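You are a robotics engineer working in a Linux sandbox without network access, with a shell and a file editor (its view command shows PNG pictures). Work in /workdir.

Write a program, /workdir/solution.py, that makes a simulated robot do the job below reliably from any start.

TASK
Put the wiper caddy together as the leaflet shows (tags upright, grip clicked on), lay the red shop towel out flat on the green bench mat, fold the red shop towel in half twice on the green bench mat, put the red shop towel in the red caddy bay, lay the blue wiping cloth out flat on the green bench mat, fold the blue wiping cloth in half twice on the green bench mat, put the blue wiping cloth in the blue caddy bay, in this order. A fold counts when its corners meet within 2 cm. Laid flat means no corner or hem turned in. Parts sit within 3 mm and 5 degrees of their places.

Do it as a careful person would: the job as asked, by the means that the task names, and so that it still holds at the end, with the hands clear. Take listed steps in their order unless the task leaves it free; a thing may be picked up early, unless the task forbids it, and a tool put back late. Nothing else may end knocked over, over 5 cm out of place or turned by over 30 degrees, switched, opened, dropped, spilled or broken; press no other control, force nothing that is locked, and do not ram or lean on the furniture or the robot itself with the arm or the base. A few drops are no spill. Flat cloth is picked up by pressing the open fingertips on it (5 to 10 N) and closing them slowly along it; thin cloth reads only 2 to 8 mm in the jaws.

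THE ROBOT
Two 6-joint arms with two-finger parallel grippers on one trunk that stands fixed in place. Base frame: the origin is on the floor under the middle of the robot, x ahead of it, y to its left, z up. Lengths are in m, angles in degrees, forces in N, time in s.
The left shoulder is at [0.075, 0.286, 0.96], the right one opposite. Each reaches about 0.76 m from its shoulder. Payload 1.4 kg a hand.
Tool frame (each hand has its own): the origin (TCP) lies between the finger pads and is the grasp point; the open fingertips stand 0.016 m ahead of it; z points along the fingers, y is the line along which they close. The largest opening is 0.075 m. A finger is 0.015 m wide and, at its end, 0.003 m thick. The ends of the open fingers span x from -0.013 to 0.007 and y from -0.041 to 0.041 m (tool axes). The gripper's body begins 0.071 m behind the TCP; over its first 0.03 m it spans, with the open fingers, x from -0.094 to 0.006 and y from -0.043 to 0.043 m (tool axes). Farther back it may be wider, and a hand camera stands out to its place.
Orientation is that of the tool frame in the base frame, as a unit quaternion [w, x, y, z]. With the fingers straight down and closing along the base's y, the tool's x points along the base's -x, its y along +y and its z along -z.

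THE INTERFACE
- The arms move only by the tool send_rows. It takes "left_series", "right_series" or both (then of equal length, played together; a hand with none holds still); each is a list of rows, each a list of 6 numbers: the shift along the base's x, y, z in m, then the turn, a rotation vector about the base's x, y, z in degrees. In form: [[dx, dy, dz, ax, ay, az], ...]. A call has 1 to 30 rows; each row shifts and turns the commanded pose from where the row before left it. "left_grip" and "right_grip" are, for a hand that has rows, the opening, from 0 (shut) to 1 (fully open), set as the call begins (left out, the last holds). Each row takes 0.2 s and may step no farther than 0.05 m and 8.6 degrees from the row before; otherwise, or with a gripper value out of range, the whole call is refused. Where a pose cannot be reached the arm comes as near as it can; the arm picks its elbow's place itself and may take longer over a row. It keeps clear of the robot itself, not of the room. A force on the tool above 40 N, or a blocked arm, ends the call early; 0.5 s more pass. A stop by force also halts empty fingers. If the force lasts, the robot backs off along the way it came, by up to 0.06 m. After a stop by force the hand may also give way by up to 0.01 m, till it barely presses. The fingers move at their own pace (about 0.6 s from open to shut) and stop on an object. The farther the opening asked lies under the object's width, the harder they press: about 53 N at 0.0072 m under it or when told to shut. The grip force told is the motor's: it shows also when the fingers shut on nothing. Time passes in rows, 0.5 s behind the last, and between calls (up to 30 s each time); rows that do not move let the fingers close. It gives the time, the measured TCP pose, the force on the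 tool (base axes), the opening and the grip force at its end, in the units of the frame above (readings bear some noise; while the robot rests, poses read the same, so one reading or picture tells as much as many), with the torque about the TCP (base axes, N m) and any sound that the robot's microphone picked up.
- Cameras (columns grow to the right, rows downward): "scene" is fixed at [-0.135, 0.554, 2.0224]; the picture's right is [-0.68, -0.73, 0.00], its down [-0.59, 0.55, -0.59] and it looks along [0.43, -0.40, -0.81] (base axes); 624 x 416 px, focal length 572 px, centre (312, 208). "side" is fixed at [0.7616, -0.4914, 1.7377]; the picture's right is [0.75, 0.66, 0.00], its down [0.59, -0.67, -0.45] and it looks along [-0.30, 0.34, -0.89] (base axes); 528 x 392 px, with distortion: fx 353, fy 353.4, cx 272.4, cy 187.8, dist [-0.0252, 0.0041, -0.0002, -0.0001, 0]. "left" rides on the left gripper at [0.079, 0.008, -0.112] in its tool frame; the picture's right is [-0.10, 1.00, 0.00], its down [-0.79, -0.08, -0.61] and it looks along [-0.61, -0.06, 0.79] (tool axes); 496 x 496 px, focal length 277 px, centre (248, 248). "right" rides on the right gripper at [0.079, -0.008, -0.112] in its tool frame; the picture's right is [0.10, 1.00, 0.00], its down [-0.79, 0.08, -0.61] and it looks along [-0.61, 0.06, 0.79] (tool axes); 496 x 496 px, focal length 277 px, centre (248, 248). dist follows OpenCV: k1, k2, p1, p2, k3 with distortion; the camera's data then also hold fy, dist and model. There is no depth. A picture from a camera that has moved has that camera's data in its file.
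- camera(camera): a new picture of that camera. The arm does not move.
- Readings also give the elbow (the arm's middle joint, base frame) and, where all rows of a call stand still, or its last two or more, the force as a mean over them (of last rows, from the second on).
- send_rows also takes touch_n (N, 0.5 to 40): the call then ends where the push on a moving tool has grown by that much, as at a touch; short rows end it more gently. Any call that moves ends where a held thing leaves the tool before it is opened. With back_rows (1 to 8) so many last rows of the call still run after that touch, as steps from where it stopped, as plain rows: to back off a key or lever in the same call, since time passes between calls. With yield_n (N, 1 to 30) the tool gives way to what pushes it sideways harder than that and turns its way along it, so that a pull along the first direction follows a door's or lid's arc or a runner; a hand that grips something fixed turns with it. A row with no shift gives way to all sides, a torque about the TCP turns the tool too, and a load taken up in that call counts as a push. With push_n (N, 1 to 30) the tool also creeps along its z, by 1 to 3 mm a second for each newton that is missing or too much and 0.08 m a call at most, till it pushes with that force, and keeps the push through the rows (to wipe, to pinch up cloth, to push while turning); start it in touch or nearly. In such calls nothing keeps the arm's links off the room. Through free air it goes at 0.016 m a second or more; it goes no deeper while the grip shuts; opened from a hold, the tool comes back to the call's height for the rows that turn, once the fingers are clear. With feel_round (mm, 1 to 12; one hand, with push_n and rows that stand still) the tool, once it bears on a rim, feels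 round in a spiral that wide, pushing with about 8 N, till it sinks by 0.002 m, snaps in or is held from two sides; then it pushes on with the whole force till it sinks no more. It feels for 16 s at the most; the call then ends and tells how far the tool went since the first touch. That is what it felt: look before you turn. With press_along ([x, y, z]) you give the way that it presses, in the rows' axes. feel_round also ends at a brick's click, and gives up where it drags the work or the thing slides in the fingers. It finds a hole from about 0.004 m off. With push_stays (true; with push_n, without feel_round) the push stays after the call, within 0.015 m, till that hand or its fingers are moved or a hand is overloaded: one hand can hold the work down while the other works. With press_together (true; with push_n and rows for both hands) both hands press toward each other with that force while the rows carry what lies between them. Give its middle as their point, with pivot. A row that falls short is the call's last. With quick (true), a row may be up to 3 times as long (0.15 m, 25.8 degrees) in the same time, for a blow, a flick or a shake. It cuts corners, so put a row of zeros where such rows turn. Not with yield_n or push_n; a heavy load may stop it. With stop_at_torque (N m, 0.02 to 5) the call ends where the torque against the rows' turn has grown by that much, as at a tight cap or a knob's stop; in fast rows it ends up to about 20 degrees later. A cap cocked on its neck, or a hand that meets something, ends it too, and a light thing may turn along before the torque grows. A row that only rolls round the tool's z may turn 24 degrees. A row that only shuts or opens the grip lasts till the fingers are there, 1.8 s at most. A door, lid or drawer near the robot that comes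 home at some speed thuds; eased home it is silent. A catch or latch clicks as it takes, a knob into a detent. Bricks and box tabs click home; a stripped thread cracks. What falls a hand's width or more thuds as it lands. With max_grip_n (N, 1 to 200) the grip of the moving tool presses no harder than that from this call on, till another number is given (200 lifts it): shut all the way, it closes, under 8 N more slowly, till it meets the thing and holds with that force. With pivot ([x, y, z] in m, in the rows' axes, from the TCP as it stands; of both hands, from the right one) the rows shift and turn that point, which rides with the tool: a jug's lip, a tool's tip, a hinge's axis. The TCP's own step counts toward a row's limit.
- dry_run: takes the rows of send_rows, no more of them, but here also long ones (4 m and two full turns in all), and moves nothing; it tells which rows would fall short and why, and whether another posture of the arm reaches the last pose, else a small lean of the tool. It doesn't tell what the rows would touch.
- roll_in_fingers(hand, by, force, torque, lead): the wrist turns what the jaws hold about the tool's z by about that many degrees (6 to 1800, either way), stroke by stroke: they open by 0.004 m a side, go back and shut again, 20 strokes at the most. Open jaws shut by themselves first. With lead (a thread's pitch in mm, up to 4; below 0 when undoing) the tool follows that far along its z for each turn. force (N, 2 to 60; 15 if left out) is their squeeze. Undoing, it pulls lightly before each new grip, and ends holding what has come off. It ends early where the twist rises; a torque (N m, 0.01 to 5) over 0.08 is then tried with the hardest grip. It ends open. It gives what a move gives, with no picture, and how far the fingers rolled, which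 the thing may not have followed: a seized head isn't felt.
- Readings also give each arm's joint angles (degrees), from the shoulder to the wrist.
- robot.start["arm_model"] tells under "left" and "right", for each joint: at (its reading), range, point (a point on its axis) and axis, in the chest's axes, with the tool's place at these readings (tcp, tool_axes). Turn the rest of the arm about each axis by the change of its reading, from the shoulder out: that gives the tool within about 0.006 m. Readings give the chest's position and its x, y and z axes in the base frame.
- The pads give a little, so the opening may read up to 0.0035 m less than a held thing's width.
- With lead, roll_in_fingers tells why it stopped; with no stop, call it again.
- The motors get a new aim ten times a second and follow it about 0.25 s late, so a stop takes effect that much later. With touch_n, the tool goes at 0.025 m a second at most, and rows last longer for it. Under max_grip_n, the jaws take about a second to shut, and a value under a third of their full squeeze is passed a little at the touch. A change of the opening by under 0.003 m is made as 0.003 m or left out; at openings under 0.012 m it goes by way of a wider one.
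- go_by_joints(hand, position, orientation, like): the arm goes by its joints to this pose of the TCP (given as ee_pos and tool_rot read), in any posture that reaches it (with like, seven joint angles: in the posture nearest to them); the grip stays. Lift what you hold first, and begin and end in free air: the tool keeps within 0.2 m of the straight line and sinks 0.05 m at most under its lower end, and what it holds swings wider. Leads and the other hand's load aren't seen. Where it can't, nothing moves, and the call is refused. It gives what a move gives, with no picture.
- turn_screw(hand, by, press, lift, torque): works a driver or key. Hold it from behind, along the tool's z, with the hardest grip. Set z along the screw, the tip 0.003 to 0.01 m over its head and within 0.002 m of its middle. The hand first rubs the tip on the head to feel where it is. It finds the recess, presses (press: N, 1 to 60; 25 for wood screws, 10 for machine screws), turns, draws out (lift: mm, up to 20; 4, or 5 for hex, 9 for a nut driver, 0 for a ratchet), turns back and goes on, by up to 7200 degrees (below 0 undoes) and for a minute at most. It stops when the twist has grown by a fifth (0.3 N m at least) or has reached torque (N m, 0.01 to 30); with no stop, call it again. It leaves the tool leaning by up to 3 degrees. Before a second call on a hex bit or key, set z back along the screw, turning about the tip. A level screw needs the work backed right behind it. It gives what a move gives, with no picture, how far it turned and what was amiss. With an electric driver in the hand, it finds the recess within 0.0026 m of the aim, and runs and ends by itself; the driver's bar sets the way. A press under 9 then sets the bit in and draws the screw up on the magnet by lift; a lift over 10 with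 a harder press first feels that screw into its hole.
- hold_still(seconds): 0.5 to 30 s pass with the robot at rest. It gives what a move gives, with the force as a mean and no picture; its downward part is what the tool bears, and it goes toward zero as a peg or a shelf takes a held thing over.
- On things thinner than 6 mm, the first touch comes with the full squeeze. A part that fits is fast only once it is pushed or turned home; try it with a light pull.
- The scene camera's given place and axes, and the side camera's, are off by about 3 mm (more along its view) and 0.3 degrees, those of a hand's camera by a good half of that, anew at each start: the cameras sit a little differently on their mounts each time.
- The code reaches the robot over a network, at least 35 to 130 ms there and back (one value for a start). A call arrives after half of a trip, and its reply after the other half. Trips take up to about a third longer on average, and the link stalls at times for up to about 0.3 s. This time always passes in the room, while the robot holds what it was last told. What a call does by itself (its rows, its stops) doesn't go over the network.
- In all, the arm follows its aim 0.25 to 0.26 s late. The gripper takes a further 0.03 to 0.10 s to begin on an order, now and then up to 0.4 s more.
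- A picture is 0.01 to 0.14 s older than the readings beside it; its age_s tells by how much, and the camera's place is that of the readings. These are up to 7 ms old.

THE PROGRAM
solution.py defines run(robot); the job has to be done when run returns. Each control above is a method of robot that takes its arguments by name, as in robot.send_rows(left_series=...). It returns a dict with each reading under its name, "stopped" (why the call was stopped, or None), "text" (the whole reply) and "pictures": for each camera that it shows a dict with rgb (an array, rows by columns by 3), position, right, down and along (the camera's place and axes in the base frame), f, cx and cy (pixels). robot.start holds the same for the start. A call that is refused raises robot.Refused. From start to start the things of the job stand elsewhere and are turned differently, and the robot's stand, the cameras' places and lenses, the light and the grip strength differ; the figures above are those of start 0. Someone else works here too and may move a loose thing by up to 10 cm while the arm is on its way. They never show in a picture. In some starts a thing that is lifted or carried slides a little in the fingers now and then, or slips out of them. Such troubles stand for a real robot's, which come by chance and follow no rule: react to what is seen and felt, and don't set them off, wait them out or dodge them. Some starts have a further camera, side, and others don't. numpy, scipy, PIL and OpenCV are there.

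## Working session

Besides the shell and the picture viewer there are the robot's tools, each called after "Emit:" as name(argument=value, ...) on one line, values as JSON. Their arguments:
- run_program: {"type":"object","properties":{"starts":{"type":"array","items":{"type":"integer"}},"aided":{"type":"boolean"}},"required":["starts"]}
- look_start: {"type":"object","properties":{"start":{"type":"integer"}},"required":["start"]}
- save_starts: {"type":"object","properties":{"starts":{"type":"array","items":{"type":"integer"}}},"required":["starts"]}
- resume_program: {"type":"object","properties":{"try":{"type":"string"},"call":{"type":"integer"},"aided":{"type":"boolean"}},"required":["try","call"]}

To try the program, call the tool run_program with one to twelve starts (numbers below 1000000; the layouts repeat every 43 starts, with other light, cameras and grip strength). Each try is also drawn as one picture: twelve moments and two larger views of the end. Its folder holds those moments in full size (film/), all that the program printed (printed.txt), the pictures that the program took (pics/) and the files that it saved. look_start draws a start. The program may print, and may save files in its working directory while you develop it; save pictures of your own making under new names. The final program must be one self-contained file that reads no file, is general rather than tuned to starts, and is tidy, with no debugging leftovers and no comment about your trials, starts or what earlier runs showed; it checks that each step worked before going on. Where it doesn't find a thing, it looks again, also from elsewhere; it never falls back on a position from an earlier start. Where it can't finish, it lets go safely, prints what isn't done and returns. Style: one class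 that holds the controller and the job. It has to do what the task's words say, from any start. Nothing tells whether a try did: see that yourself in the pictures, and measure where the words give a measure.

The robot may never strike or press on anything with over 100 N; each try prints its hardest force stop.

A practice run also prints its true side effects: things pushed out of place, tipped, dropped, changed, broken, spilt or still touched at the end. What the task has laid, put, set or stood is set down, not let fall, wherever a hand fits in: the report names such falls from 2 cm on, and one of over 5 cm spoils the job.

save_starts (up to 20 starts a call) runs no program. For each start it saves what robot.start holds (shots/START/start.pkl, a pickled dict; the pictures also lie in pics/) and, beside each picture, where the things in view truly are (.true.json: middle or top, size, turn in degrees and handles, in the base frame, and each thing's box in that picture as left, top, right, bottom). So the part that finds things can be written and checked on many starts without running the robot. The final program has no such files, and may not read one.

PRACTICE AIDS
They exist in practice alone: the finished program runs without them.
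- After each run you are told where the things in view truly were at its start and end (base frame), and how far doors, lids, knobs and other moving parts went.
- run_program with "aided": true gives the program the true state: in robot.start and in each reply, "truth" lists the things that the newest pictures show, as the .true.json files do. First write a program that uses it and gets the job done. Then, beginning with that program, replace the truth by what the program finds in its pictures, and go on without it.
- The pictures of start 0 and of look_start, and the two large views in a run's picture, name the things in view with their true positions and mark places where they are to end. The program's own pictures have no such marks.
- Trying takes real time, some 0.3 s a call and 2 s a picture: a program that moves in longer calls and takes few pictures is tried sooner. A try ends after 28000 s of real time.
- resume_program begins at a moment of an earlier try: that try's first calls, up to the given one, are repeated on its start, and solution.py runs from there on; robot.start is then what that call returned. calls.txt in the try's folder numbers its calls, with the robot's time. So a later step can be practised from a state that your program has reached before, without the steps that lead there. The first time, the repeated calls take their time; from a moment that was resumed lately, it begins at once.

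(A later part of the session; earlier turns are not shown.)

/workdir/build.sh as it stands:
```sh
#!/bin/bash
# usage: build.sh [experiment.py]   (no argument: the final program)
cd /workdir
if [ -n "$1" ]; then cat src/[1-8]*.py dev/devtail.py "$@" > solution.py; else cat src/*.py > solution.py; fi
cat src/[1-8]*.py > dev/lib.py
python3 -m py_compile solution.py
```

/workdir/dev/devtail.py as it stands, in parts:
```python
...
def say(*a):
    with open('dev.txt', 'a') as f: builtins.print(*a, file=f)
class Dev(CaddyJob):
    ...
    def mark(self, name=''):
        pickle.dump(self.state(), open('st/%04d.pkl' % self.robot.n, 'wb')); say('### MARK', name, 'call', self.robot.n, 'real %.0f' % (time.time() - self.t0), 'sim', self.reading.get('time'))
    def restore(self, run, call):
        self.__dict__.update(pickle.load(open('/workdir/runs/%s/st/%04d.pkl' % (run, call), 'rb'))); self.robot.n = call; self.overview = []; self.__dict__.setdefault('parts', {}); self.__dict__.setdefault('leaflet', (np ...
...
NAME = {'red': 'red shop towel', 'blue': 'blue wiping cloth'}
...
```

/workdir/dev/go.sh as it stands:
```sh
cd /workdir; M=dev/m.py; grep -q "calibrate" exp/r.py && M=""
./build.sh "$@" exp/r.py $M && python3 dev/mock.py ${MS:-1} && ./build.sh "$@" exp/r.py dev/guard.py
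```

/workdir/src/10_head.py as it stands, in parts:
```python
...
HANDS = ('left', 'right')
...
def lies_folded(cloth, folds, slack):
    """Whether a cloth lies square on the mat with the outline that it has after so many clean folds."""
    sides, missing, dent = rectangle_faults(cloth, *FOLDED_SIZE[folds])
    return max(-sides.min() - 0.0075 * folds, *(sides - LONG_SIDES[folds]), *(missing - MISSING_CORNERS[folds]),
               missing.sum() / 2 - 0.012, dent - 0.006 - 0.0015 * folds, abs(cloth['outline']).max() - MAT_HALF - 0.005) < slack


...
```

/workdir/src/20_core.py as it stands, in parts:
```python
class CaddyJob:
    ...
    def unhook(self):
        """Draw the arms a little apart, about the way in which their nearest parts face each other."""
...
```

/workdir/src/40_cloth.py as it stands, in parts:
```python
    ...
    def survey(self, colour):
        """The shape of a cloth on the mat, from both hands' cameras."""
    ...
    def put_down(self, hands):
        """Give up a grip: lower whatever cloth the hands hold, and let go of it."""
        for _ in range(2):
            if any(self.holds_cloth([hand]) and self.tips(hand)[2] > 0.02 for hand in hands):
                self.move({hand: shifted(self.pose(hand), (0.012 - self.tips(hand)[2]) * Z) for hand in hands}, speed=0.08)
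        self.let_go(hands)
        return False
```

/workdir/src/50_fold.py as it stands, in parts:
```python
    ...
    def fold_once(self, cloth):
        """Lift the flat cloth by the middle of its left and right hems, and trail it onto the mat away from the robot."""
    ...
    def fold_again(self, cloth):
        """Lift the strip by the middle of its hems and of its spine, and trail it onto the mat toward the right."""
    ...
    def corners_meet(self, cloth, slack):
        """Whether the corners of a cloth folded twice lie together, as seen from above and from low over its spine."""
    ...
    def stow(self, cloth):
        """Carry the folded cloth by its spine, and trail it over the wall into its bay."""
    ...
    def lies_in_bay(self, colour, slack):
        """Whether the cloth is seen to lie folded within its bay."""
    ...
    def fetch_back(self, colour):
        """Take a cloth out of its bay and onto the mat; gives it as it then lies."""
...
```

```bash
cd /workdir; cat src/20_core.py
```

```text
class CaddyJob:
    """The controller for both arms, and the job that it does with them."""

    def __init__(self, robot):
        self.robot = robot
        self.reading = robot.start
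        self.bench = (BENCH_HEIGHT * Z, np.eye(3))
        self.caddy = self.leaflet = None
        self.parts = {}
        self.empty_bays = list(BAY_X)
        self.overview = []
        self.random = np.random.default_rng(0)
        self.command = {hand: self.read_pose(hand) for hand in HANDS}
        self.joints = {hand: arm_joints(hand, self.command[hand])[0] for hand in HANDS}
        self.play = {hand: np.zeros(6) for hand in HANDS}
        self.error = {hand: np.zeros(len(ERROR_SPREAD)) for hand in HANDS}
        self.doubt = {hand: np.diag(ERROR_SPREAD ** 2) for hand in HANDS}
        self.mount_shift = {hand: np.zeros(3) for hand in HANDS}
        self.mount = {hand: compose(inverse(self.read_pose(hand)), self.given_camera(robot.start['pictures'][hand]))
                      for hand in HANDS}
        self.gains = dict.fromkeys(robot.start['pictures'])
        self.fixed = {name: None for name in robot.start['pictures'] if name not in HANDS}

    # ------------------------------------------------------------ where the hands are

    def read_pose(self, hand):
        """The tool's pose in the base frame as the motors tell it."""
        w, x, y, z = self.reading[hand + '_tool_rot']
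        return np.array(self.reading[hand + '_ee_pos'], float), Rotation.from_quat([x, y, z, w]).as_matrix()

    def to_bench(self, hand, pose):
        """Where the tool truly is when the motors read this pose."""
        error = error_terms(hand, pose, self.play[hand]) @ self.error[hand]
        return compose(inverse(self.bench), nudged(pose, error))

    def to_motors(self, hand, pose, rounds=2):
        """What the motors read when the tool truly has this pose."""
        read = true = compose(self.bench, pose)
        for _ in range(rounds):
            read = nudged(true, -error_terms(hand, read, self.play[hand]) @ self.error[hand])
        return read

    def pose(self, hand):
        return self.to_bench(hand, self.read_pose(hand))

    def aim(self, hand):
        return self.to_bench(hand, self.command[hand])

    def trail(self, hand):
        """How far the tool lags behind its command."""
        return self.aim(hand)[0] - self.pose(hand)[0]

    def opening(self, hand):
        return self.reading[hand + '_opening']

    def shoulder(self, hand):
        return carried(inverse(self.bench), ARM_FOOT * [1, SIDE[hand], 1])

    def bearing(self, hand, point):
        return heading(point - self.shoulder(hand))

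    def room(self, hand, pose):
        """The least room, in degrees, that a joint has left at this pose."""
        return np.degrees(arm_joints(hand, self.to_motors(hand, pose, 1))[1])

    def within_reach(self, hand, pose, room=2.0, ahead=0.0):
        """The pose, leaning toward or away from the shoulder as little as the arm needs,
        about the point that lies so far ahead of the TCP."""
        read = self.to_motors(hand, pose, 1)
        axis = np.radians(toward(self.bearing(hand, pose[0] - pose[1] @ WRIST_TO_TCP) - 90))
        best = -np.inf, 0
        for lean in sorted(range(-40, 91, 2), key=abs):
            leaning = nudged(read, np.r_[0, 0, 0, lean * self.bench[1] @ axis], carried(read, ahead * Z))
            left = np.degrees(arm_joints(hand, leaning)[1])
            if left >= min(room, best[0] + 0.5):
                best = left, lean
            if left >= room:
                break
        return nudged(pose, np.r_[0, 0, 0, best[1] * axis], carried(pose, ahead * Z))

    def balls(self, hand, pose):
        centres, radii = arm_balls(hand, compose(self.bench, pose))
        return carried(inverse(self.bench), centres), radii

    def trunk_gap(self, hand, pose):
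        centres, radii = arm_balls(hand, compose(self.bench, pose))
        return (np.maximum(centres[:, 0] - TRUNK_FRONT, centres[:, 2] - TRUNK_TOP) - radii)[:len(HAND_BALLS) + 2].min()

    def pushing(self, hand, pose, force):
        """The command under which the soft joints hold this pose while the fingertips exert the force."""
        axes, points, tool = arm_axes(hand, arm_joints(hand, self.to_motors(hand, pose))[0])
        give = np.cross(axes, carried(tool, FINGERTIP * Z) - points) @ (self.bench[1] @ force) / JOINT_STIFFNESS
        return self.to_bench(hand, nudged(tool, give @ np.c_[np.cross(axes, tool[0] - points), axes]))

    def arm_gap(self, poses):
        """The least distance between the two arms; a hand that is not named stays where it is."""
        return ball_gap(*[self.balls(hand, poses.get(hand) or self.pose(hand)) for hand in HANDS])

    def clear_of_each_other(self, poses):
        """The poses, leaning apart about their fingertips as little as the arms need."""
        for lean in range(0, 50, 2):
            leaning = {hand: nudged(pose, np.r_[0, 0, 0, np.radians(lean) * toward(-90 - 75 * SIDE[hand])],
                                    carried(pose, FINGERTIP * Z)) for hand, pose in poses.items()}
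            if self.arm_gap(leaning) > 0.012:
                return leaning
        return poses

    def reach_down(self, hand, point, yaw=None, room=4.0):
        """The most upright pose at a point; the yaw follows the arm unless it is given."""
        point = np.asarray(point, float)
        yaw = self.bearing(hand, point) if yaw is None else yaw
        return self.within_reach(hand, (point, hand_rotation(yaw)), room)

    def tips(self, hand):
        return carried(self.pose(hand), FINGERTIP * Z)

    def tips_pose(self, hand, point, rotation):
        """A pose with the fingertips at a point, as near the rotation as the arm can reach."""
        return self.within_reach(hand, (point - FINGERTIP * rotation[:, 2], rotation), 4.0, FINGERTIP)

    # ------------------------------------------------------------ moving

    def send(self, paths, openings=None, **options):
        """Run the hands through poses given as the motors read them; tells whether they got through."""
        count = len(next(iter(paths.values())))
        for part in np.array_split(np.arange(count), -(-count // 30)):
            poses = {hand: [self.command[hand]] + [path[i] for i in part] for hand, path in paths.items()}
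            arguments = dict(options)
            for hand, path in poses.items():
                arguments[hand + '_series'] = [np.r_[b[0] - a[0], np.degrees(to_rotvec(b[1] @ a[1].T))].tolist()
                                               for a, b in zip(path, path[1:])]
            for hand, width in (openings or {}).items():
                arguments[hand + '_grip'] = float(np.clip(width / FULL_OPENING, 0, 1))
            self.note(self.robot.send_rows(**arguments))
            short = re.search(r'\brows? (\d+)', self.reading['text'])
            for hand, path in poses.items():
                if 'lies on the row' in self.reading['text']:
                    line = [nudged(a, share * np.r_[b[0] - a[0], to_rotvec(b[1] @ a[1].T)])
                            for a, b in zip(path, path[1:]) for share in np.linspace(0, 1, 21)]
                    self.command[hand] = min(line, key=lambda pose: length(pose[0] - self.reading[hand + '_ee_pos']))
                elif self.reading['stopped']:
                    self.command[hand] = self.read_pose(hand)
                else:
                    self.command[hand] = path[min(int(short.group(1)), len(part))] if short else path[-1]
                    lack = re.search(hand + r' hand out of reach.*?short by ([\d.]+) m and ([\d.]+) deg', self.reading['text'])
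                    if lack:
                        way = twist_between(self.command[hand], self.read_pose(hand)).reshape(2, 3)
                        share = np.minimum(1, np.array(lack.groups(), float) * [1, np.pi / 180] / (length(way) + 1e-9))
                        self.command[hand] = nudged(self.command[hand], (way * share[:, None]).ravel())
            if self.reading['stopped'] or short:
                return False
        return True

    def note(self, reading):
        """Take in a reading, and follow on which side of its backlash each joint lies."""
        self.reading = reading
        for hand in HANDS:
            q = arm_joints(hand, self.read_pose(hand))[0]
            self.play[hand] = np.clip(self.play[hand] + (q - self.joints[hand]) / 0.004, -1, 1)
            self.joints[hand] = q

    def wrist_state(self, hand, pose):
        """Swing and yaw of a pose, the yaw counted so that the wrist never has to pass its stop."""
        swing, yaw = swing_and_yaw(pose[1])
        middle = self.bearing(hand, pose[0] - pose[1] @ WRIST_TO_TCP)
        return np.r_[np.degrees(swing), middle + wrap(yaw - middle)]

    def move(self, goals, speed=0.2, spin=38.0, openings=None, rest=0, **options):
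        """Move each hand in straight lines to its pose, or through its list of poses."""
        routes = {hand: [self.aim(hand)] + (goal if isinstance(goal, list) else [goal]) for hand, goal in goals.items()}
        paths = {hand: [] for hand in routes}
        for leg in range(len(next(iter(routes.values()))) - 1):
            ends = {hand: [np.r_[pose[0], self.wrist_state(hand, pose)] for pose in route[leg:leg + 2]]
                    for hand, route in routes.items()}
            seconds = max(max(length(b[:3] - a[:3]) / speed, length(b[3:] - a[3:]) / spin) for a, b in ends.values())
            rows = int(seconds / 0.2 + 0.98) or 1
            for row in range(rows):
                poses = {}
                for hand, (a, b) in ends.items():
                    state = a + (b - a) * (row + 1) / rows
                    rotation = from_rotvec(np.radians(state[3:6])) @ hand_rotation(state[6])
                    out = (state[:3] - self.shoulder(hand)) * [1, 1, 0]
                    position = state[:3] + max(0, NEAREST_REACH - length(out)) * unit(out)
                    poses[hand] = self.within_reach(hand, (position, rotation), 1.0)
                for hand, pose in self.clear_of_each_other(poses).items():
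                    paths[hand].append(self.inside_stops(hand, self.to_motors(hand, pose)))
        paths = self.subdivided(paths, 3 if options.get('quick') else 1)
        arrived = self.send({hand: path + path[-1:] * rest for hand, path in paths.items()}, openings, **options)
        if 'other arm' in (self.reading['stopped'] or ''):
            self.unhook()
        return arrived

    def unhook(self):
        """Draw the arms a little apart, about the way in which their nearest parts face each other."""
        left, right = (self.balls(hand, self.pose(hand)) for hand in HANDS)
        apart = left[0][:, None] - right[0][None]
        nearness = np.exp((left[1][:, None] + right[1][None] - length(apart)) / 0.01)
        way = unit(unit((unit(apart) * nearness[..., None]).sum((0, 1))) + self.random.normal(0, 0.25, 3))
        say('ACT unhook', way)
        self.send({hand: [shifted(self.command[hand], step * (SIDE[hand] * way + abs(way[2]) * Z)) for step in (0.008, 0.016, 0.024)]
                   for hand in HANDS})

    @staticmethod
    def inside_stops(hand, pose):
        q, room = arm_joints(hand, pose)
        return pose if room >= 0 else arm_axes(hand, np.clip(q, *JOINT_RANGE.T))[2]

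    def move_on(self, goals, **options):
        """A short move that allows for how far each tool now trails its command."""
        trail = {hand: twist_between(self.pose(hand), self.aim(hand)) for hand in goals}
        return self.move({hand: [nudged(pose, trail[hand]) for pose in (goal if isinstance(goal, list) else [goal])]
                          for hand, goal in goals.items()}, **options)

    def subdivided(self, paths, allowance):
        """The paths with further rows put in wherever a step is too long for one."""
        last = {hand: self.command[hand] for hand in paths}
        finer = {hand: [] for hand in paths}
        for poses in zip(*paths.values()):
            steps = {hand: np.r_[pose[0] - last[hand][0], to_rotvec(pose[1] @ last[hand][1].T)]
                     for hand, pose in zip(paths, poses)}
            rows = 1 + int(max(max(length(s[:3]) / 0.049, length(s[3:]) / 0.148) for s in steps.values()) / allowance)
            for hand, step in steps.items():
                finer[hand] += [nudged(last[hand], step * (row + 1) / rows) for row in range(rows)]
                last[hand] = finer[hand][-1]
        return finer

    def follow(self, steps, **options):
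        """Move through steps, each of which gives a pose for every hand that takes part."""
        return self.move({hand: [step[hand] for step in steps] for hand in steps[0]}, **options)

    def shift(self, hands, shift, **options):
        return self.move({hand: shifted(self.aim(hand), shift) for hand in hands}, **options)

    def set_fingers(self, openings, rows=1, **options):
        return self.send({hand: [self.command[hand]] * rows for hand in openings}, openings, **options)

    def park_pose(self, hand):
        return self.reach_down(hand, at_height(self.shoulder(hand) + 0.24 * toward(35 * SIDE[hand]), 0.25))

    def park(self, *hands):
        self.move({hand: self.park_pose(hand) for hand in hands})

    # ------------------------------------------------------------ seeing

    @staticmethod
    def given_camera(picture):
        axes = np.array([picture['right'], picture['down'], picture['along']], float).T
        return np.array(picture['position'], float), Rotation.from_matrix(axes).as_matrix()

    def make_view(self, name, picture):
        """A picture with its colour masks and the best known place of its camera."""
        lens = picture.get('dist')
        if self.gains[name] is None:
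            self.gains[name] = white_balance(picture['rgb'])
        image = picture['rgb'].astype(np.float32) * (1 if self.gains[name] is None else self.gains[name])
        view = {'name': name, 'image': image, **colour_masks(image),
                'focus': np.array([picture['f'], picture.get('fy', picture['f'])], float),
                'centre': np.array([picture['cx'], picture['cy']], float) - 0.5,
                'lens': np.zeros(2) if lens is None else np.array(lens[:2], float)}
        if name in HANDS:
            view['tool'] = self.to_bench(name, compose(self.given_camera(picture), inverse(self.mount[name])))
            view['camera'] = compose(view['tool'], shifted(self.mount[name], self.mount_shift[name]))
        else:
            view['camera'] = self.fixed[name] or compose(inverse(self.bench), self.given_camera(picture))
        balls = [ball for hand in HANDS if hand != name for ball in zip(*self.balls(hand, self.pose(hand)))]
        view['clear'] = 1 - hidden_pixels(view, self.opening(name) if name in HANDS else 0, balls)
        return view

    def picture(self, name):
        return self.make_view(name, self.robot.camera(camera=name)['pictures'][name])

    def look(self, hand):
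        """A picture from a hand, placed by the mat and the caddy in it; the arm's error is learnt from that.
        If it shows the mat far from where that is expected, the arm is given time to settle."""
        terms = np.kron(np.eye(2), self.bench[1].T) @ error_terms(hand, self.read_pose(hand), self.play[hand])
        for patience in (2, 3, 4, 0):
            view = self.picture(hand)
            fits = []
            for doubt in (self.doubt[hand], self.doubt[hand] + np.diag(ERROR_SPREAD ** 2)):
                if not fits or fits[0]['strays'] > 0.2 * fits[0]['support']:
                    covariance = terms @ doubt @ terms.T + np.diag(POSE_NOISE ** 2)
                    fits.append({'doubt': doubt, 'covariance': covariance, **self.register(view, view['tool'][0], covariance)})
            fit = fits[-1] if fits[-1]['support'] > 1.15 * fits[0]['support'] + 25 else fits[0]
            if fit is fits[0] or not patience:
                break
            say('ASTRAY', [(f['support'], f['strays']) for f in fits], np.degrees(fit['twist'][3:]).round(1))
            self.note(self.robot.hold_still(seconds=patience))
        if fit is fits[0] and length(self.read_pose(hand)[0] - self.command[hand][0]) > 0.016:
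            self.command[hand] = self.read_pose(hand)
        spread = fit['doubt'] @ terms.T
        gain = np.linalg.solve(np.eye(6) + fit['information'] @ fit['covariance'], fit['information'])
        self.error[hand] = self.error[hand] + spread @ np.linalg.solve(fit['covariance'], fit['twist'])
        self.doubt[hand] = fit['doubt'] - spread @ ((gain + gain.T) / 2) @ spread.T
        self.caddy = fit['caddy']
        return {**view, 'tool': nudged(view['tool'], fit['twist']), 'camera': fit['camera'], 'caddy moved': fit['caddy moved'], 'support': fit['support']}

    def open_edges(self, view, colour):
        """The outline points of a colour that the caddy's walls and parts do not cause."""
        pixels = outline_points(view, view[colour])
        if self.caddy is None or not len(pixels):
            return pixels
        parts = covered(view, [box_corners(place, PART_SIZE[name]) for name, place in self.parts.items()])
        pixels = pixels[sample(parts, pixels) == 0]
        at_rim = carried(inverse(self.caddy), on_plane(view, pixels, CADDY_TOP))[:, :2]
        outside = (abs(at_rim) - CADDY_HALF).max(1)
        return pixels[outside > 0.015] if colour == 'green' else pixels[outside < -0.012]

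    def register(self, view, about, covariance):
        """Fit the camera's place, and the caddy's, to the edges of the mat and the bays' coloured floors.
        The fit also tells how many of the mat's edge points support it, and how many stray."""
        edges = {colour: self.open_edges(view, colour) for colour in ['green'] + self.empty_bays}

        def places(x):
            return nudged(view['camera'], x[:6], about), self.caddy and nudged(self.caddy, np.array([x[6], x[7], 0, 0, 0, x[8]]))

        def misfit(x):
            camera, caddy = places(x)
            off = [rectangle_misfit(view, edges['green'], camera, (MAT_TOP * Z, np.eye(3)), MAT_HALF)]
            return np.concatenate(off + [rectangle_misfit(view, edges[colour], camera, bay_floor(caddy, colour), PATCH_HALF) + 0.2
                                         for colour in self.empty_bays if caddy])

        joint = np.diag(np.r_[np.zeros(6), 0.002, 0.002, 0.01] ** 2)
        joint[:6, :6] = covariance
        widest = max(4.0, 1.5 * view['focus'][0] * np.sqrt(np.diag(covariance)[3:].max()))
        scales = np.r_[np.geomspace(widest, 0.7, int(4 * np.log(widest / 0.7))), 0.7]
        x, information, off = robust_fit(misfit, joint, scales)
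        if (abs(off) < 1).sum() < 40:
            x, information = 0 * x, 0 * information
        on_mat, on_floors = np.split(abs(off) < 1.5, [len(edges['green'])])
        loose = information[6:, 6:] + np.linalg.inv(joint[6:, 6:])
        return {'twist': x[:6], 'camera': places(x)[0], 'caddy': places(x)[1], 'support': on_mat.sum(), 'strays': (~on_mat).sum(),
                'information': information[:6, :6] - information[:6, 6:] @ np.linalg.solve(loose, information[6:, :6]),
                'caddy moved': (~on_floors).sum() > on_floors.sum() + 25}

    @staticmethod
    def match_rectangles(views, rectangles, low, high, yaws):
        """The level pose that best lays coloured rectangles (colour, x of the middle, half size)
        over what the views show, and the share of them that is seen."""
        step = 0.006
        grid = level_grid(low, high, step, PATCH_TOP)
        seen = {colour: np.max([sample(view[colour], project(view, grid)) for view in views], 0).astype(np.float32)
                for colour, _, _ in rectangles}
        around = level_grid([-0.27, -0.27], [0.271, 0.271], step, 0.0)
        best = None
        for yaw in yaws:
            score = 0
            for colour, middle, half in rectangles:
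                off = (abs((around @ turn(Z, yaw))[..., :2] - [middle, 0]) - half).max(-1)
                kernel = (off < 0) - 0.5 * ((off >= 0) & (off < 0.025))
                score = score + cv2.filter2D(seen[colour], -1, kernel / (off < 0).sum(), borderType=cv2.BORDER_CONSTANT)
            if best is None or score.max() > best[0]:
                best = score.max(), at_height(grid.reshape(-1, 3)[score.argmax()], 0.0), turn(Z, yaw)
        return best[1:], best[0] / len(rectangles)

    def find_mat(self):
        """Set the bench frame on the green mat."""
        views = [self.picture(name) for name in self.fixed]
        for attempt in range(4):
            mat, share = self.match_rectangles(views, [('green', 0.0, MAT_HALF)], (0.0, -0.9), (1.0, 0.9), range(-42, 43, 3))
            if share > 0.75:
                break
            hand = HANDS[attempt % 2]
            self.move({hand: self.reach_down(hand, [0.35, 0.1 * SIDE[hand] * (attempt // 2 * 2 + 1), 0.36])})
            views.append(self.picture(hand))
            self.park(hand)
        else:
            raise RuntimeError('the green mat is not to be seen')
        edges = [outline_points(view, view['green'], 2) for view in views]

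        def place(x):
            return nudged(mat, np.array([x[0], x[1], 0, 0, 0, x[2]]))

        def misfit(x):
            return np.concatenate([rectangle_misfit(view, pixels, view['camera'], shifted(place(x), MAT_TOP * Z), MAT_HALF)
                                   for view, pixels in zip(views, edges)])

        self.bench = compose(self.bench, place(robust_fit(misfit, np.diag([0.02, 0.02, 0.05]) ** 2, [8, 6, 4, 4])[0]))

    def find_caddy(self):
        """Find the caddy by the coloured floors of its bays; gives a view of it."""
        bays = [(colour, x, PATCH_HALF) for colour, x in BAY_X.items()]
        for target in ((0.02, -0.25, 0), (0.1, -0.36, 0), (0.0, -0.14, 0)):
            self.fly({'right': self.view_pose('right', target, 0.46, 0, 14)})
            self.caddy = None
            caddy, share = self.match_rectangles([self.look('right')], bays, (-0.35, -0.7), (0.45, 0.7), range(-180, 180, 4))
            if share > 0.6:
                self.caddy = caddy
                return self.look('right')
        raise RuntimeError('the caddy is not to be seen')

    def view_pose(self, hand, target, distance, yaw=None, slant=8.0):
        """A pose from which the hand's camera sees the target clear of the fingers, slant degrees off plumb."""
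        target = np.asarray(target, float)
        yaw = self.bearing(hand, target) if yaw is None else yaw
        sight = turn(Y, -14) @ Z
        for lean in sorted(range(-45, 70, 3), key=abs):
            rotation = turn(toward(self.bearing(hand, target) - 90), lean) @ hand_rotation(yaw, slant - 14)
            pose = target - rotation @ (distance * sight + self.mount[hand][0]), rotation
            joints, room = arm_joints(hand, self.to_motors(hand, pose, 1))
            if room > 0.05 and joints[2] > STEADY_ELBOW and length((pose[0] - self.shoulder(hand))[:2]) > NEAREST_REACH + 0.02:
                return pose
        return self.reach_down(hand, target + (distance - 0.1) * Z)

    def calibrate(self):
        """Find the mat and the caddy, and learn each arm's and each camera's error from pictures of them."""
        self.park(*HANDS)
        self.find_mat()
        views = []
        for hand in HANDS:
            ahead = self.bearing(hand, np.zeros(3))
            for target, distance, yaw, slant in (((0, 0, 0), 0.46, 0, 14), ((0.02, 0, 0), 0.36, 55, 14),
                                                 ((-0.03, 0, 0), 0.34, -55, 14), ((0, 0.12 * SIDE[hand], 0), 0.36, 0, 35)):
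                self.move({hand: self.view_pose(hand, target, distance, ahead + yaw, slant)})
                views.append(self.look(hand))
            if hand == 'left':
                self.park(hand)
        shift = (np.mean([self.to_motors(hand, (0 * Z, FINGERS_DOWN))[0] for hand in HANDS], 0) - self.bench[0]) * [1, 1, 0]
        self.bench = shifted(self.bench, shift)
        for hand in HANDS:
            self.error[hand][6:9] += shift
        views = [views[0], views[4], self.find_caddy()]
        self.park('right')
        for name in self.fixed:
            view = self.picture(name)
            fit = self.register(view, view['camera'][0], np.diag([0.012] * 3 + [0.008] * 3) ** 2)
            self.fixed[name] = view['camera'] = fit['camera']
            views.append(view)
        self.leaflet = search_leaflet(views)
```

```bash
cd /workdir; cat dev/devtail.py dev/guard.py dev/m.py; cat exp/batch056.py; cat dev/mock.py
```

```text
# ======================= development harness (not part of the final program)
import sys, pickle, time, os, traceback, builtins
sys.path.insert(0, '/workdir/dev')
from logbot import Log
np.set_printoptions(precision=4, suppress=True, linewidth=200)
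cv2.setNumThreads(1)
def say(*a):
    with open('dev.txt', 'a') as f: builtins.print(*a, file=f)
class Dev(CaddyJob):
    def __init__(self, robot):
        self.robot = Log(robot); self.reading = robot.start
        if 'right' in robot.start['pictures'] and 'left' in robot.start['pictures']: super().__init__(self.robot)
        self.t0 = time.time(); os.makedirs('st', exist_ok=True)
    def state(self): return {k: v for k, v in self.__dict__.items() if k not in ('robot', 'reading', 't0', 'overview')}
    def mark(self, name=''):
        pickle.dump(self.state(), open('st/%04d.pkl' % self.robot.n, 'wb')); say('### MARK', name, 'call', self.robot.n, 'real %.0f' % (time.time() - self.t0), 'sim', self.reading.get('time'))
    def restore(self, run, call):
        self.__dict__.update(pickle.load(open('/workdir/runs/%s/st/%04d.pkl' % (run, call), 'rb'))); self.robot.n = call; self.overview = []; self.__dict__.setdefault('parts', {}); self.__dict__.setdefault('leaflet', (np.array([0.25,0,0.0]), turn(Y,30))); self.__dict__.setdefault('gains', {n: np.ones(3, np.float32) for n in ('left','right','scene','side')})
    def send(self, paths, openings=None, **options):
        t = time.time(); goal = {h: p[-1] for h, p in paths.items()}; ok = super().send(paths, openings, **options); r = self.reading
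        who = [f.name for f in traceback.extract_stack()[:-1] if f.name not in ('send', 'move', 'shift', 'set_fingers')][-1]
        say(self.robot.n, who, '%dr %.0fs t=%.0f' % (len(next(iter(paths.values()))), time.time() - t, r['time']), *['| %s %s e%s F%s op %.1f/%.0f' % (h[0], (self.pose(h)[0] * 1000).round(1).tolist(), ((self.read_pose(h)[0] - goal[h][0]) * 1000).round(1).tolist(), r[h + '_ft_force'], r[h + '_opening'] * 1000, r[h + '_grip_force']) for h in paths], options or '', '' if ok else 'STOP %s' % r['stopped'])
        extra = [l for l in r['text'].split('\n') if not l.startswith(('time', 'left_', 'right_', 'chest', 'left joints', 'right joints', 'stops so far'))]
        if extra: say('    >>', extra)
        return ok
    def picture(self, name):
        view = super().picture(name); view['n'] = self.robot.n; self.keep(view); return view
    def keep(self, view):
        with open('views.pkl', 'ab') as f: pickle.dump(dict({k: v for k, v in view.items() if not (isinstance(v, np.ndarray) and v.size > 1000)}, gain=self.gains[view['name']], bench=self.bench, caddy=self.caddy, truth=dict(self.robot.truth), hands={h: (self.pose(h), self.opening(h)) for h in HANDS}), f)
    def look(self, hand):
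        before = self.pose(hand); view = super().look(hand); self.keep(view)
        say(self.robot.n, 'look', hand, 'support', view['support'], 'innov', ((view['tool'][0] - before[0]) * 1000).round(1), np.degrees(to_rotvec(view['tool'][1] @ before[1].T)).round(2), '' if not self.caddy else 'caddy %s %.2f' % ((self.caddy[0][:2] * 1000).round(1), heading(self.caddy[1][:, 0])))
        return view
    def true(self, name, key='centre'):
        return np.array(self.robot.truth[name][key]) - np.array(self.robot.truth['green bench mat']['top']) + MAT_TOP * Z
    def report(self, name, held=None):
        self.picture('right')
        t = self.robot.truth; n = {'grip': 'carry grip'}.get(name, name); o = ''
        if 'wiper caddy' in t:
            c = t['wiper caddy']; R = turn(Z, c['yaw'] + 90); p = R.T @ (np.array(t[n]['centre']) - c['centre']) + [0, 0.004, 0.025 - PART_SIZE[name][2] / 2] - PART_SEAT[name][0]
            o = 'true %s yaw %.0f tilt %s caddy %s' % ((turn(Z, -PART_SEAT[name][1]) @ p * 1000).round(0), wrap(t[n].get('yaw', 0) - c['yaw'] - 90 - PART_SEAT[name][1], 180), t[n].get('tilt'), (self.true('wiper caddy')[:2] * 1000 - [40, -301]).round())
        if held:
            b = compose(inverse(self.seat_of(name)), compose(self.pose('right'), held)); o += ' belief %s %s' % ((b[0] * 1000).round(1), np.degrees(to_rotvec(b[1])).round(1))
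        say('REPORT', self.robot.n, name, o)
NAME = {'red': 'red shop towel', 'blue': 'blue wiping cloth'}
def _plan(self, P): pickle.dump((self.seen_n, P), open('plans.pkl', 'ab'))
def _shot(self, t, cams=('left',)):
    if not self.pics: return
    for h in cams: self.picture(h)
    self.corners(t)
def _corners(self, t):
    c = self.true(self.nm, 'own_corners'); say('HANG', t, (c*1000).round().astype(int).tolist(), np.sort(length(c[:, None] - c[None])[np.triu_indices(4, 1)] * 1000).round())
def _whole(self, colour, views):
    n0 = self.robot.n; cloth = CaddyJob.whole_cloth(self, colour, views); self.nm = NAME[colour]; self.seen_n = self.robot.n
    if cloth:
        cloth['ns'] = [v['n'] for v in views]; pickle.dump((self.robot.n, cloth), open('cloths.pkl', 'ab'))
        try: f = [np.round(x * 1000).astype(int).tolist() for x in (rectangle_faults(cloth, 0, 0) if cloth['area'] < 0.045 else hem_faults(cloth)[1:])]
        except Exception as e: f = repr(e)
        say('TOP', self.robot.n, colour, '%.4f' % cloth['area'], self.robot.truth.get(self.nm, {}).get('lies_open'), f, 't=%.0f' % self.reading['time'])
        if self.nm in self.robot.truth: self.corners('top')
        self.mark('seen')
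    return cloth
Dev.plan, Dev.shot, Dev.corners, Dev.whole_cloth = _plan, _shot, _corners, _whole
Dev.pics = False; Dev.seen_n = 0; Dev.random = np.random.default_rng(0); Dev.H = 0.014; Dev.sweep = 0.014; Dev.tilt = 7; Dev.fol = 0.028
Dev.deep = 0.017
Dev.wanted = 0.012; Dev.taut = 0.003; Dev.slack = 0.004; Dev.sweep = 0.045; Dev.spans = (0.075, 0.0); Dev.back = 0.055; Dev.empty_bays = ['red', 'blue']
def _truly(self, name):
    n = {'grip': 'carry grip'}.get(name, name); t = self.robot.truth.get(n)
    return t and 'true %s yaw %s tilt %s' % (self.true(n).round(3), t.get('yaw'), t.get('tilt'))
Dev.truly = _truly
Dev.hemlean = 20; Dev.w1 = 0.042; Dev.w2 = 0.036; Dev.back = 0.01
Dev.wide = 0.036

_run = run
def run(robot):
    try: _run(robot)
    except Exception:
        say('CRASH', traceback.format_exc())
        if 'mock' in os.getcwd(): raise
def run(robot):
    j=Dev(robot); j.calibrate(); col='blue'; j.nm=NAME[col]; j.pics=True; j.force=7; j.squeeze=200; j.held=[]; robot.k=3; robot.draw(); body(j,col)
class Late(BaseException): pass
def run(robot):
    j=Dev(robot); j.calibrate(); j.mark('cal'); mock='mock' in os.getcwd()
    s=int(os.getcwd().split('start')[-1]); j.random=np.random.default_rng(s)
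    j.slack=0.003; say('VAR',j.slack)
    survey=j.survey
    def timed(c):
        r=survey(c)
        if j.reading['time']>1150 and not j.pics and not (r and lies_flat(r)) or j.reading['time']>1300: raise Late
        return r
    Dev.survey=lambda self,c: timed(c)
    for n in PART_SIZE:
        try: j.assemble(n); say('DONE',n,j.reading['time']); j.report(n)
        except RuntimeError as e:
            say('ERR',e); j.mark('err'); j.withdraw(); break
    j.mark('assembled')
    try:
        for col in ('red','blue')[mock:]:
            j.nm=NAME[col]; say('ACT',col); j.put_away(col); say('DONE',col,j.reading['time'])
    except (Late,RuntimeError) as e:
        say('END',repr(e))
    if mock:
        cloth=survey(col); j.stretch(cloth,1); j.pull_apart(cloth,1); j.fold_once(cloth); j.fold_again(cloth); j.stow(cloth); j.lies_in_bay(col); Dev.survey=lambda self,c: survey(c); j.fetch_back(col)
        j.hover({'left':j.on_cloth((0.1,-0.1),hand_rotation(-40)),'right':j.on_cloth((-0.1,-0.1),hand_rotation(0))},0.03)
    j.withdraw()
"""kinematic mock: python3 dev/mock.py [start]"""
import sys,os,pickle,shutil,numpy as np,cv2,time
sys.path.insert(0,'/workdir'); import solution as S
from scipy.spatial.transform import Rotation as Ro
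class Refused(Exception): pass
class Mock:
    Refused=Refused
    def __init__(s):
        s.st=pickle.load(open('/workdir/shots/0/start.pkl','rb')); s.t=0; s.P={}; s.op={h:0.075 for h in S.HANDS}
        for h in S.HANDS:
            w,x,y,z=s.st[h+'_tool_rot']; s.P[h]=(np.array(s.st[h+'_ee_pos']),Ro.from_quat([x,y,z,w]).as_matrix())
        s.mount={h:S.compose(S.inverse(s.P[h]),S.CaddyJob.given_camera(s.st['pictures'][h])) for h in S.HANDS}
        s.rng=np.random.default_rng(0); s.k=0; s.draw(); s.start=dict(s.read(),pictures={c:s.pic(c) for c in s.st['pictures']})
    def draw(s):
        s.map=np.full((1600,1200,3),170,np.uint8)
        def poly(p,c): cv2.fillPoly(s.map,[((np.array(p)+[0.425,0.8])*1000).astype(np.int32)],c)
        sq=np.array([[1,1],[-1,1],[-1,-1],[1,-1]])
        poly(sq*0.165,(50,120,90)); poly(sq*S.PATCH_HALF+[0.04-0.097,-0.305],(190,50,50)); poly(sq*S.PATCH_HALF+[0.04+0.097,-0.305],(60,100,200))
        c=(170,60,60) if int(sys.argv[1] if len(sys.argv)>1 else 0)%2==0 else (60,100,190)
        if s.k==0: poly(sq*0.07+s.rng.normal(0,0.02,(4,2))+[-0.06,0.33],c)
        else: poly(sq*0.13@S.turn(S.Z,s.rng.normal(0,20)/s.k**2)[:2,:2]+s.rng.normal(0,0.03,(4,2))/s.k**3,c)
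    def pic(s,c):
        p=dict(s.st['pictures'][c]); cam=S.compose(s.P[c],s.mount[c]) if c in S.HANDS else S.CaddyJob.given_camera(p)
        p['position']=cam[0]; p['right'],p['down'],p['along']=cam[1].T; H,W=p['rgb'].shape[:2]
        v={'camera':cam,'focus':np.array([p['f']]*2),'centre':np.array([p['cx'],p['cy']])-0.5,'lens':np.array(p.get('dist',[0,0])[:2],float)}
        g=S.on_plane(v,np.dstack(np.meshgrid(np.arange(W),np.arange(H))),0.743)
        p['rgb']=cv2.GaussianBlur(cv2.remap(s.map,((g[...,:2]+[0,0.8])*1000).astype(np.float32),None,1,borderValue=(150,150,150)),(0,0),0.7); return p
    def truth(s):
        return [dict(name=n,centre=[0.4,0,0.75],top=[0.425,0,0.742],own_corners=[[0.4,0,0.75]]*4,lies_open=0.5,yaw=0,tilt=0) for n in ('green bench mat','red shop towel','blue wiping cloth','divider','red tag','blue tag','carry grip')]
    def read(s,stopped=None):
        r={'time':s.t,'stopped':stopped,'text':'time','pictures':{},'truth':s.truth()}
        for h in S.HANDS:
            x,y,z,w=Ro.from_matrix(s.P[h][1]).as_quat(); r.update({h+'_ee_pos':s.P[h][0].tolist(),h+'_tool_rot':[w,x,y,z],h+'_opening':max(0.0015,s.op[h]),h+'_grip_force':50,h+'_ft_force':[0,0,0],h+'_moment':[0,0,0]})
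        return r
    def camera(s,camera): return {'pictures':{camera:s.pic(camera)},'truth':s.truth()}
    def hold_still(s,seconds): s.t+=seconds; return s.read()
    def send_rows(s,**k):
        laid=False
        for h in S.HANDS:
            rows=k.get(h+'_series',[]); assert len(rows)<=30
            if h+'_grip' in k:
                assert rows; laid|=s.op[h]==0 and k[h+'_grip']>0 and s.P[h][0][2]<0.78; s.op[h]=k[h+'_grip']*0.075
            for r in rows:
                f=3 if k.get('quick') else 1
                assert S.length(r[:3])<=0.05*f and S.length(r[3:])<=8.6*f
                s.P[h]=S.nudged(s.P[h],np.r_[r[:3],np.radians(r[3:])])
            if rows: n=len(rows)
        if laid: s.k+=1; s.draw()
        s.t+=0.6+0.2*n; return s.read()
d='/tmp/mock/x_start%s'%(sys.argv[1] if len(sys.argv)>1 else 0); shutil.rmtree(d,True); os.makedirs(d); os.chdir(d)
t=time.time(); m=Mock(); S.run(m); print('ok sim %.0f real %.0f'%(m.t,time.time()-t))
```

```bash
cd /workdir; cat > exp/r.py <<'E'
def body(j,col):
    cloth=j.survey(col); j.pics=True
    say('R',j.fold_once(cloth)); cloth=j.survey(col); say('R',lies_folded(cloth,1,0))
    say('R',j.fold_again(cloth)); cloth=j.survey(col); say('R',lies_folded(cloth,2,0), j.corners_meet(cloth,0))
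    say('R',j.stow(cloth)); say('R',j.lies_in_bay(col,0)); j.mark('bay')
    c=j.survey(col); say('R',c is None)
    c=j.fetch_back(col); say('R',c['middle'])
    if 'mock' in os.getcwd(): j.unhook(); j.put_down(HANDS)
def run(robot):
    j=Dev(robot); j.restore('057_start317',256); j.nm=NAME['blue']; body(j,'blue')
E
bash dev/go.sh; grep -n "MARK\|ACT" runs/057_start317/dev.txt | sed -n 1,200p | grep -A3 -B3 "call 256"
```

```text
ok sim 147 real 15
333:ACT S 1
348:### MARK seen call 247 real 1249 sim 447.3
349:ACT S -1
364:### MARK seen call 256 real 1281 sim 460.9
365:ACT K 1
380:### MARK seen call 268 real 1320 sim 477.0
381:ACT P 1
```

Emit:
resume_program(try="057_start317", call=256, aided=true)

```text
start 317: the program ran to its end; ended at 637 s after 121 calls; force stops 0; side effects: none; picture: runs/065_start317/film.png
truly, at the start (base frame, m): divider middle [0.347, -0.5, 0.788], turned -6.0 degrees; red tag middle [0.522, -0.461, 0.781], turned -8.0 degrees; blue tag middle [0.747, -0.422, 0.781], turned -24.0 degrees; carry grip middle [0.632, -0.074, 0.753], turned -98.0 degrees; red shop towel middle [0.388, 0.307, 0.761], its own corners [[0.415, 0.32, 0.741], [0.474, 0.269, 0.751], [0.316, 0.315, 0.741], [0.346, 0.376, 0.742]], 25% lying open; green bench mat top [0.425, 0.0, 0.742], turned -90.0 degrees; red caddy bay top [0.368, -0.305, 0.744], turned -90.0 degrees; blue wiping cloth middle [0.578, 0.328, 0.762], its own corners [[0.511, 0.318, 0.741], [0.573, 0.254, 0.744], [0.602, 0.239, 0.741], [0.564, 0.438, 0.741]], 21% lying open; blue caddy bay top [0.562, -0.305, 0.744], turned -90.0 degrees; divider stand middle [0.347, -0.5, 0.753], turned -6.0 degrees; wiper caddy middle [0.465, -0.301, 0.765], turned -90.0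 degrees; first tag stand middle [0.522, -0.461, 0.753], turned -8.0 degrees
truly, at the end (base frame, m): divider middle [0.347, -0.5, 0.788], turned -6.0 degrees; red tag middle [0.522, -0.461, 0.781], turned -8.0 degrees; blue tag middle [0.747, -0.422, 0.781], turned -24.0 degrees; carry grip middle [0.632, -0.074, 0.753], turned -98.0 degrees; red shop towel middle [0.388, 0.307, 0.761], its own corners [[0.415, 0.32, 0.741], [0.474, 0.269, 0.751], [0.316, 0.315, 0.741], [0.346, 0.376, 0.742]], 25% lying open; green bench mat top [0.425, 0.0, 0.742], turned -90.0 degrees; red caddy bay top [0.368, -0.305, 0.744], turned -90.0 degrees; blue wiping cloth middle [0.437, -0.096, 0.76], its own corners [[0.402, -0.137, 0.744], [0.494, -0.066, 0.748], [0.501, -0.092, 0.743], [0.407, -0.152, 0.746]], 25% lying open; blue caddy bay top [0.562, -0.305, 0.744], turned -90.0 degrees; wiper caddy middle [0.465, -0.301, 0.765], turned -90.0 degrees
```

```bash
cd /workdir; grep -v "look\|^    >>" runs/065_start317/dev.txt | grep "^R\|MEET\|HANG meet\|HANG top\|HANG bay\|BAY\|TOP\|CRASH\|STOP\|trail_over\|pinch\|press\|hover" | cut -c1-220 | tail -40; ls runs/065_start317/pics | tail -22
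```

```text
TOP 261 blue 0.0746 1.0 [[0, 10, 0, 1], [14, -1, 1, -1], [3, 13, 4, 2]] t=466
HANG top [[124, 156, 6], [129, -120, 3], [-143, -125, 7], [-137, 142, 19]] [262. 267. 272. 276. 374. 388.]
262 hover 20r 4s t=471 | l [-5.6, 136.9, 39.1] e[0.7, 1.6, 4.3] F[1.2, -1.2, 0.5] op 46.2/0 | r [-4.9, -106.7, 35.5] e[2.5, -0.2, 0.4] F[-1.1, -0.4, 0.6] op 46.2/0 {'max_grip_n': 200} 
263 press 7r 5s t=473 | l [-5.6, 136.5, 21.3] e[15.0, -3.8, 21.2] F[-2.0, 0.0, 9.0] op 46.2/0 | r [-8.9, -107.9, 18.9] e[15.5, 4.2, 15.3] F[-0.3, -0.2, 6.3] op 46.2/0  
R True
TOP 273 blue 0.0381 0.52 [[137, 276, 134, 277], [1, 4, 4, 1], 4] t=492
HANG top [[-98, 153, 3], [-93, -123, 7], [-92, -125, 12], [-82, 138, 22]] [  5.  29. 262. 263. 276. 278.]
R True
275 hover 10r 2s t=498 | r [-92.6, 13.6, 37.5] e[1.2, -1.1, 2.0] F[-0.8, -1.4, -0.2] op 46.2/0 {'max_grip_n': 200} 
278 press 4r 4s t=500 | r [-98.4, 14.1, 19.8] e[5.7, 4.2, 6.3] F[-0.6, -1.0, 1.0] op 46.2/0  
281 press 4r 3s t=503 | r [-80.7, 14.6, 21.8] e[7.8, 5.6, 8.7] F[0.4, 0.4, 4.2] op 46.2/0  
285 press 4r 4s t=507 | r [-80.2, 14.4, 22.0] e[6.6, 3.2, 7.5] F[0.1, -1.5, 2.1] op 46.2/0  
288 press 4r 3s t=510 | r [-100.9, 12.3, 19.6] e[6.2, 2.7, 6.1] F[-0.6, -0.7, 5.5] op 46.2/0  
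291 press 4r 3s t=513 | r [-95.1, 15.3, 21.0] e[6.5, 5.7, 8.1] F[-0.9, -0.1, 2.3] op 46.2/0  
295 press 4r 3s t=518 | r [-85.8, 14.8, 20.8] e[7.9, 4.2, 8.1] F[0.5, -0.3, 4.2] op 46.2/0  
303 press 5r 3s t=529 | r [-70.1, 15.5, 21.7] e[8.7, 5.5, 10.4] F[0.6, 1.1, 3.8] op 26.3/0  
314 press 8r 9s t=543 | l [10.9, 17.4, 21.2] e[8.7, -5.5, 30.9] F[-0.1, 0.0, 8.9] op 38.1/0  
R True
TOP 324 blue 0.0188 0.26 [[139, 137, 135, 133], [4, 3, 5, 3], 4] t=562
HANG top [[-94, 146, 9], [-89, 150, 3], [-86, 146, 3], [-74, 132, 25]] [ 5.  9. 10. 29. 29. 32.]
MEET 20 18
HANG meet [[-94, 146, 9], [-89, 150, 3], [-86, 146, 3], [-74, 132, 25]] [ 5.  9. 10. 29. 29. 32.]
R True False
R True
BAY [-0.0634 -0.0641] [0.0767 0.0905] 0.021168 0.029038767191463203
HANG bay [[72, -221, 13], [75, -219, 5], [73, -226, 5], [96, -238, 27]] [ 7.  9.  9. 33. 34. 36.]
R False
R True
367 hover 13r 3s t=614 | r [139.8, -308.3, 37.2] e[2.6, -2.6, 3.2] F[-0.5, 0.1, 0.8] op 49.6/0 {'max_grip_n': 200} 
368 press 8r 6s t=616 | r [136.9, -306.9, 19.7] e[21.1, -2.1, 30.2] F[-0.2, -0.2, 8.5] op 49.6/0  
370 pinch 4r 8s t=623 | r [137.1, -305.9, 44.2] e[-0.1, -2.2, -5.8] F[0.6, 0.0, -0.3] op 3.1/13  
372 trail_over_mat 39r 38s t=632 | r [2.6, -138.5, 30.0] e[2.5, 1.9, 4.2] F[1.8, 0.3, -0.6] op 3.1/14  
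TOP 377 blue 0.0162 0.25 [[130, 169, 53, 192], [26, 3, 0, 4], 21] t=637
HANG top [[-23, -137, 4], [69, -66, 8], [76, -92, 3], [-18, -152, 6]] [ 16.  27. 109. 112. 116. 122.]
R [ 0.0193 -0.0949]
396_right.json
396_right.png
398_left.json
398_left.png
399_right.json
399_right.png
401_left.json
401_left.png
403_left.json
403_left.png
405_left.json
405_left.png
407_right.json
407_right.png
409_left.json
409_left.png
411_left.json
411_left.png
423_left.json
423_left.png
424_right.json
424_right.png
```

View /workdir/runs/065_start317/film.png

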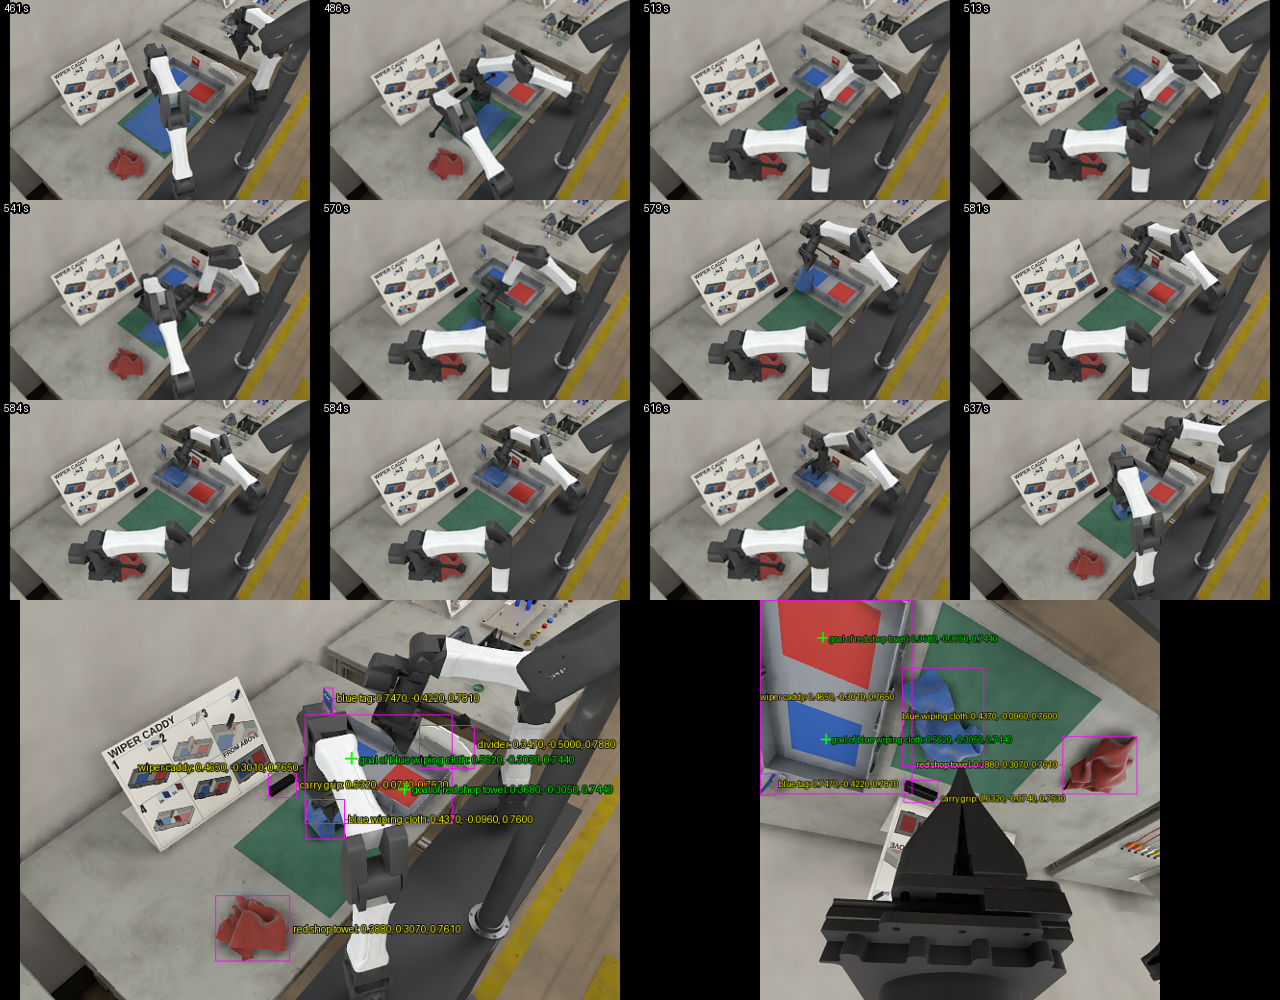

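```bash
cd /workdir; grep -n -B6 -A3 "^MEET" runs/065_start317/dev.txt | cut -c1-260; cd dev; cat im.py | head -30; python3 im.py 2 600 065_start317:325-327
```

```text
90-324 look right support 191 innov [-0.1 -0.4 -0. ] [-0.1  -0.04 -0.07] caddy [  40.3 -305. ] 0.05
91-TOP 324 blue 0.0188 0.26 [[139, 137, 135, 133], [4, 3, 5, 3], 4] t=562
92-HANG top [[-94, 146, 9], [-89, 150, 3], [-86, 146, 3], [-74, 132, 25]] [ 5.  9. 10. 29. 29. 32.]
93-### MARK seen call 324 real 291 sim 562.1
94-325 look left support 207 innov [0.2 0.7 0.3] [0.05 0.02 0.27] caddy [  39.9 -304.7] 0.11
95-326 corners_meet 12r 3s t=566 | r [-38.7, 1.2, 44.6] e[-0.0, -1.4, 1.1] F[-0.4, -0.2, 1.1] op 0.0/43 | l [-172.9, 437.3, 253.9] e[-4.8, -1.5, 4.0] F[-0.8, 0.6, -0.1] op 0.0/42  
96:MEET 20 18
97-HANG meet [[-94, 146, 9], [-89, 150, 3], [-86, 146, 3], [-74, 132, 25]] [ 5.  9. 10. 29. 29. 32.]
98-328 corners_meet 2r 1s t=567 | r [-35.5, 2.2, 111.4] e[3.2, -0.4, -2.1] F[0.7, 0.5, -0.7] op 0.0/42  
99-R True False
"""im.py cols size run:n,n,n ... : raw pictures"""
from dv import *
import glob
ims=[]
for a in sys.argv[3:]:
    run,ns=a.split(':')
    for r in ns.split(','):
        lo,hi=(r.split('-')*2)[:2]
        for n in range(int(lo),int(hi)+1):
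            for f in glob.glob('/workdir/runs/%s/im/%04d_*.png'%(run,n)):
                s=int(sys.argv[2]); ims.append(label(cv2.resize(cv2.imread(f),(s,s),interpolation=cv2.INTER_AREA),'%s/%d'%(run.split('start')[1],n)))
cv2.imwrite('/workdir/v/a.png',montage(ims,int(sys.argv[1]))); print(len(ims))
2
```

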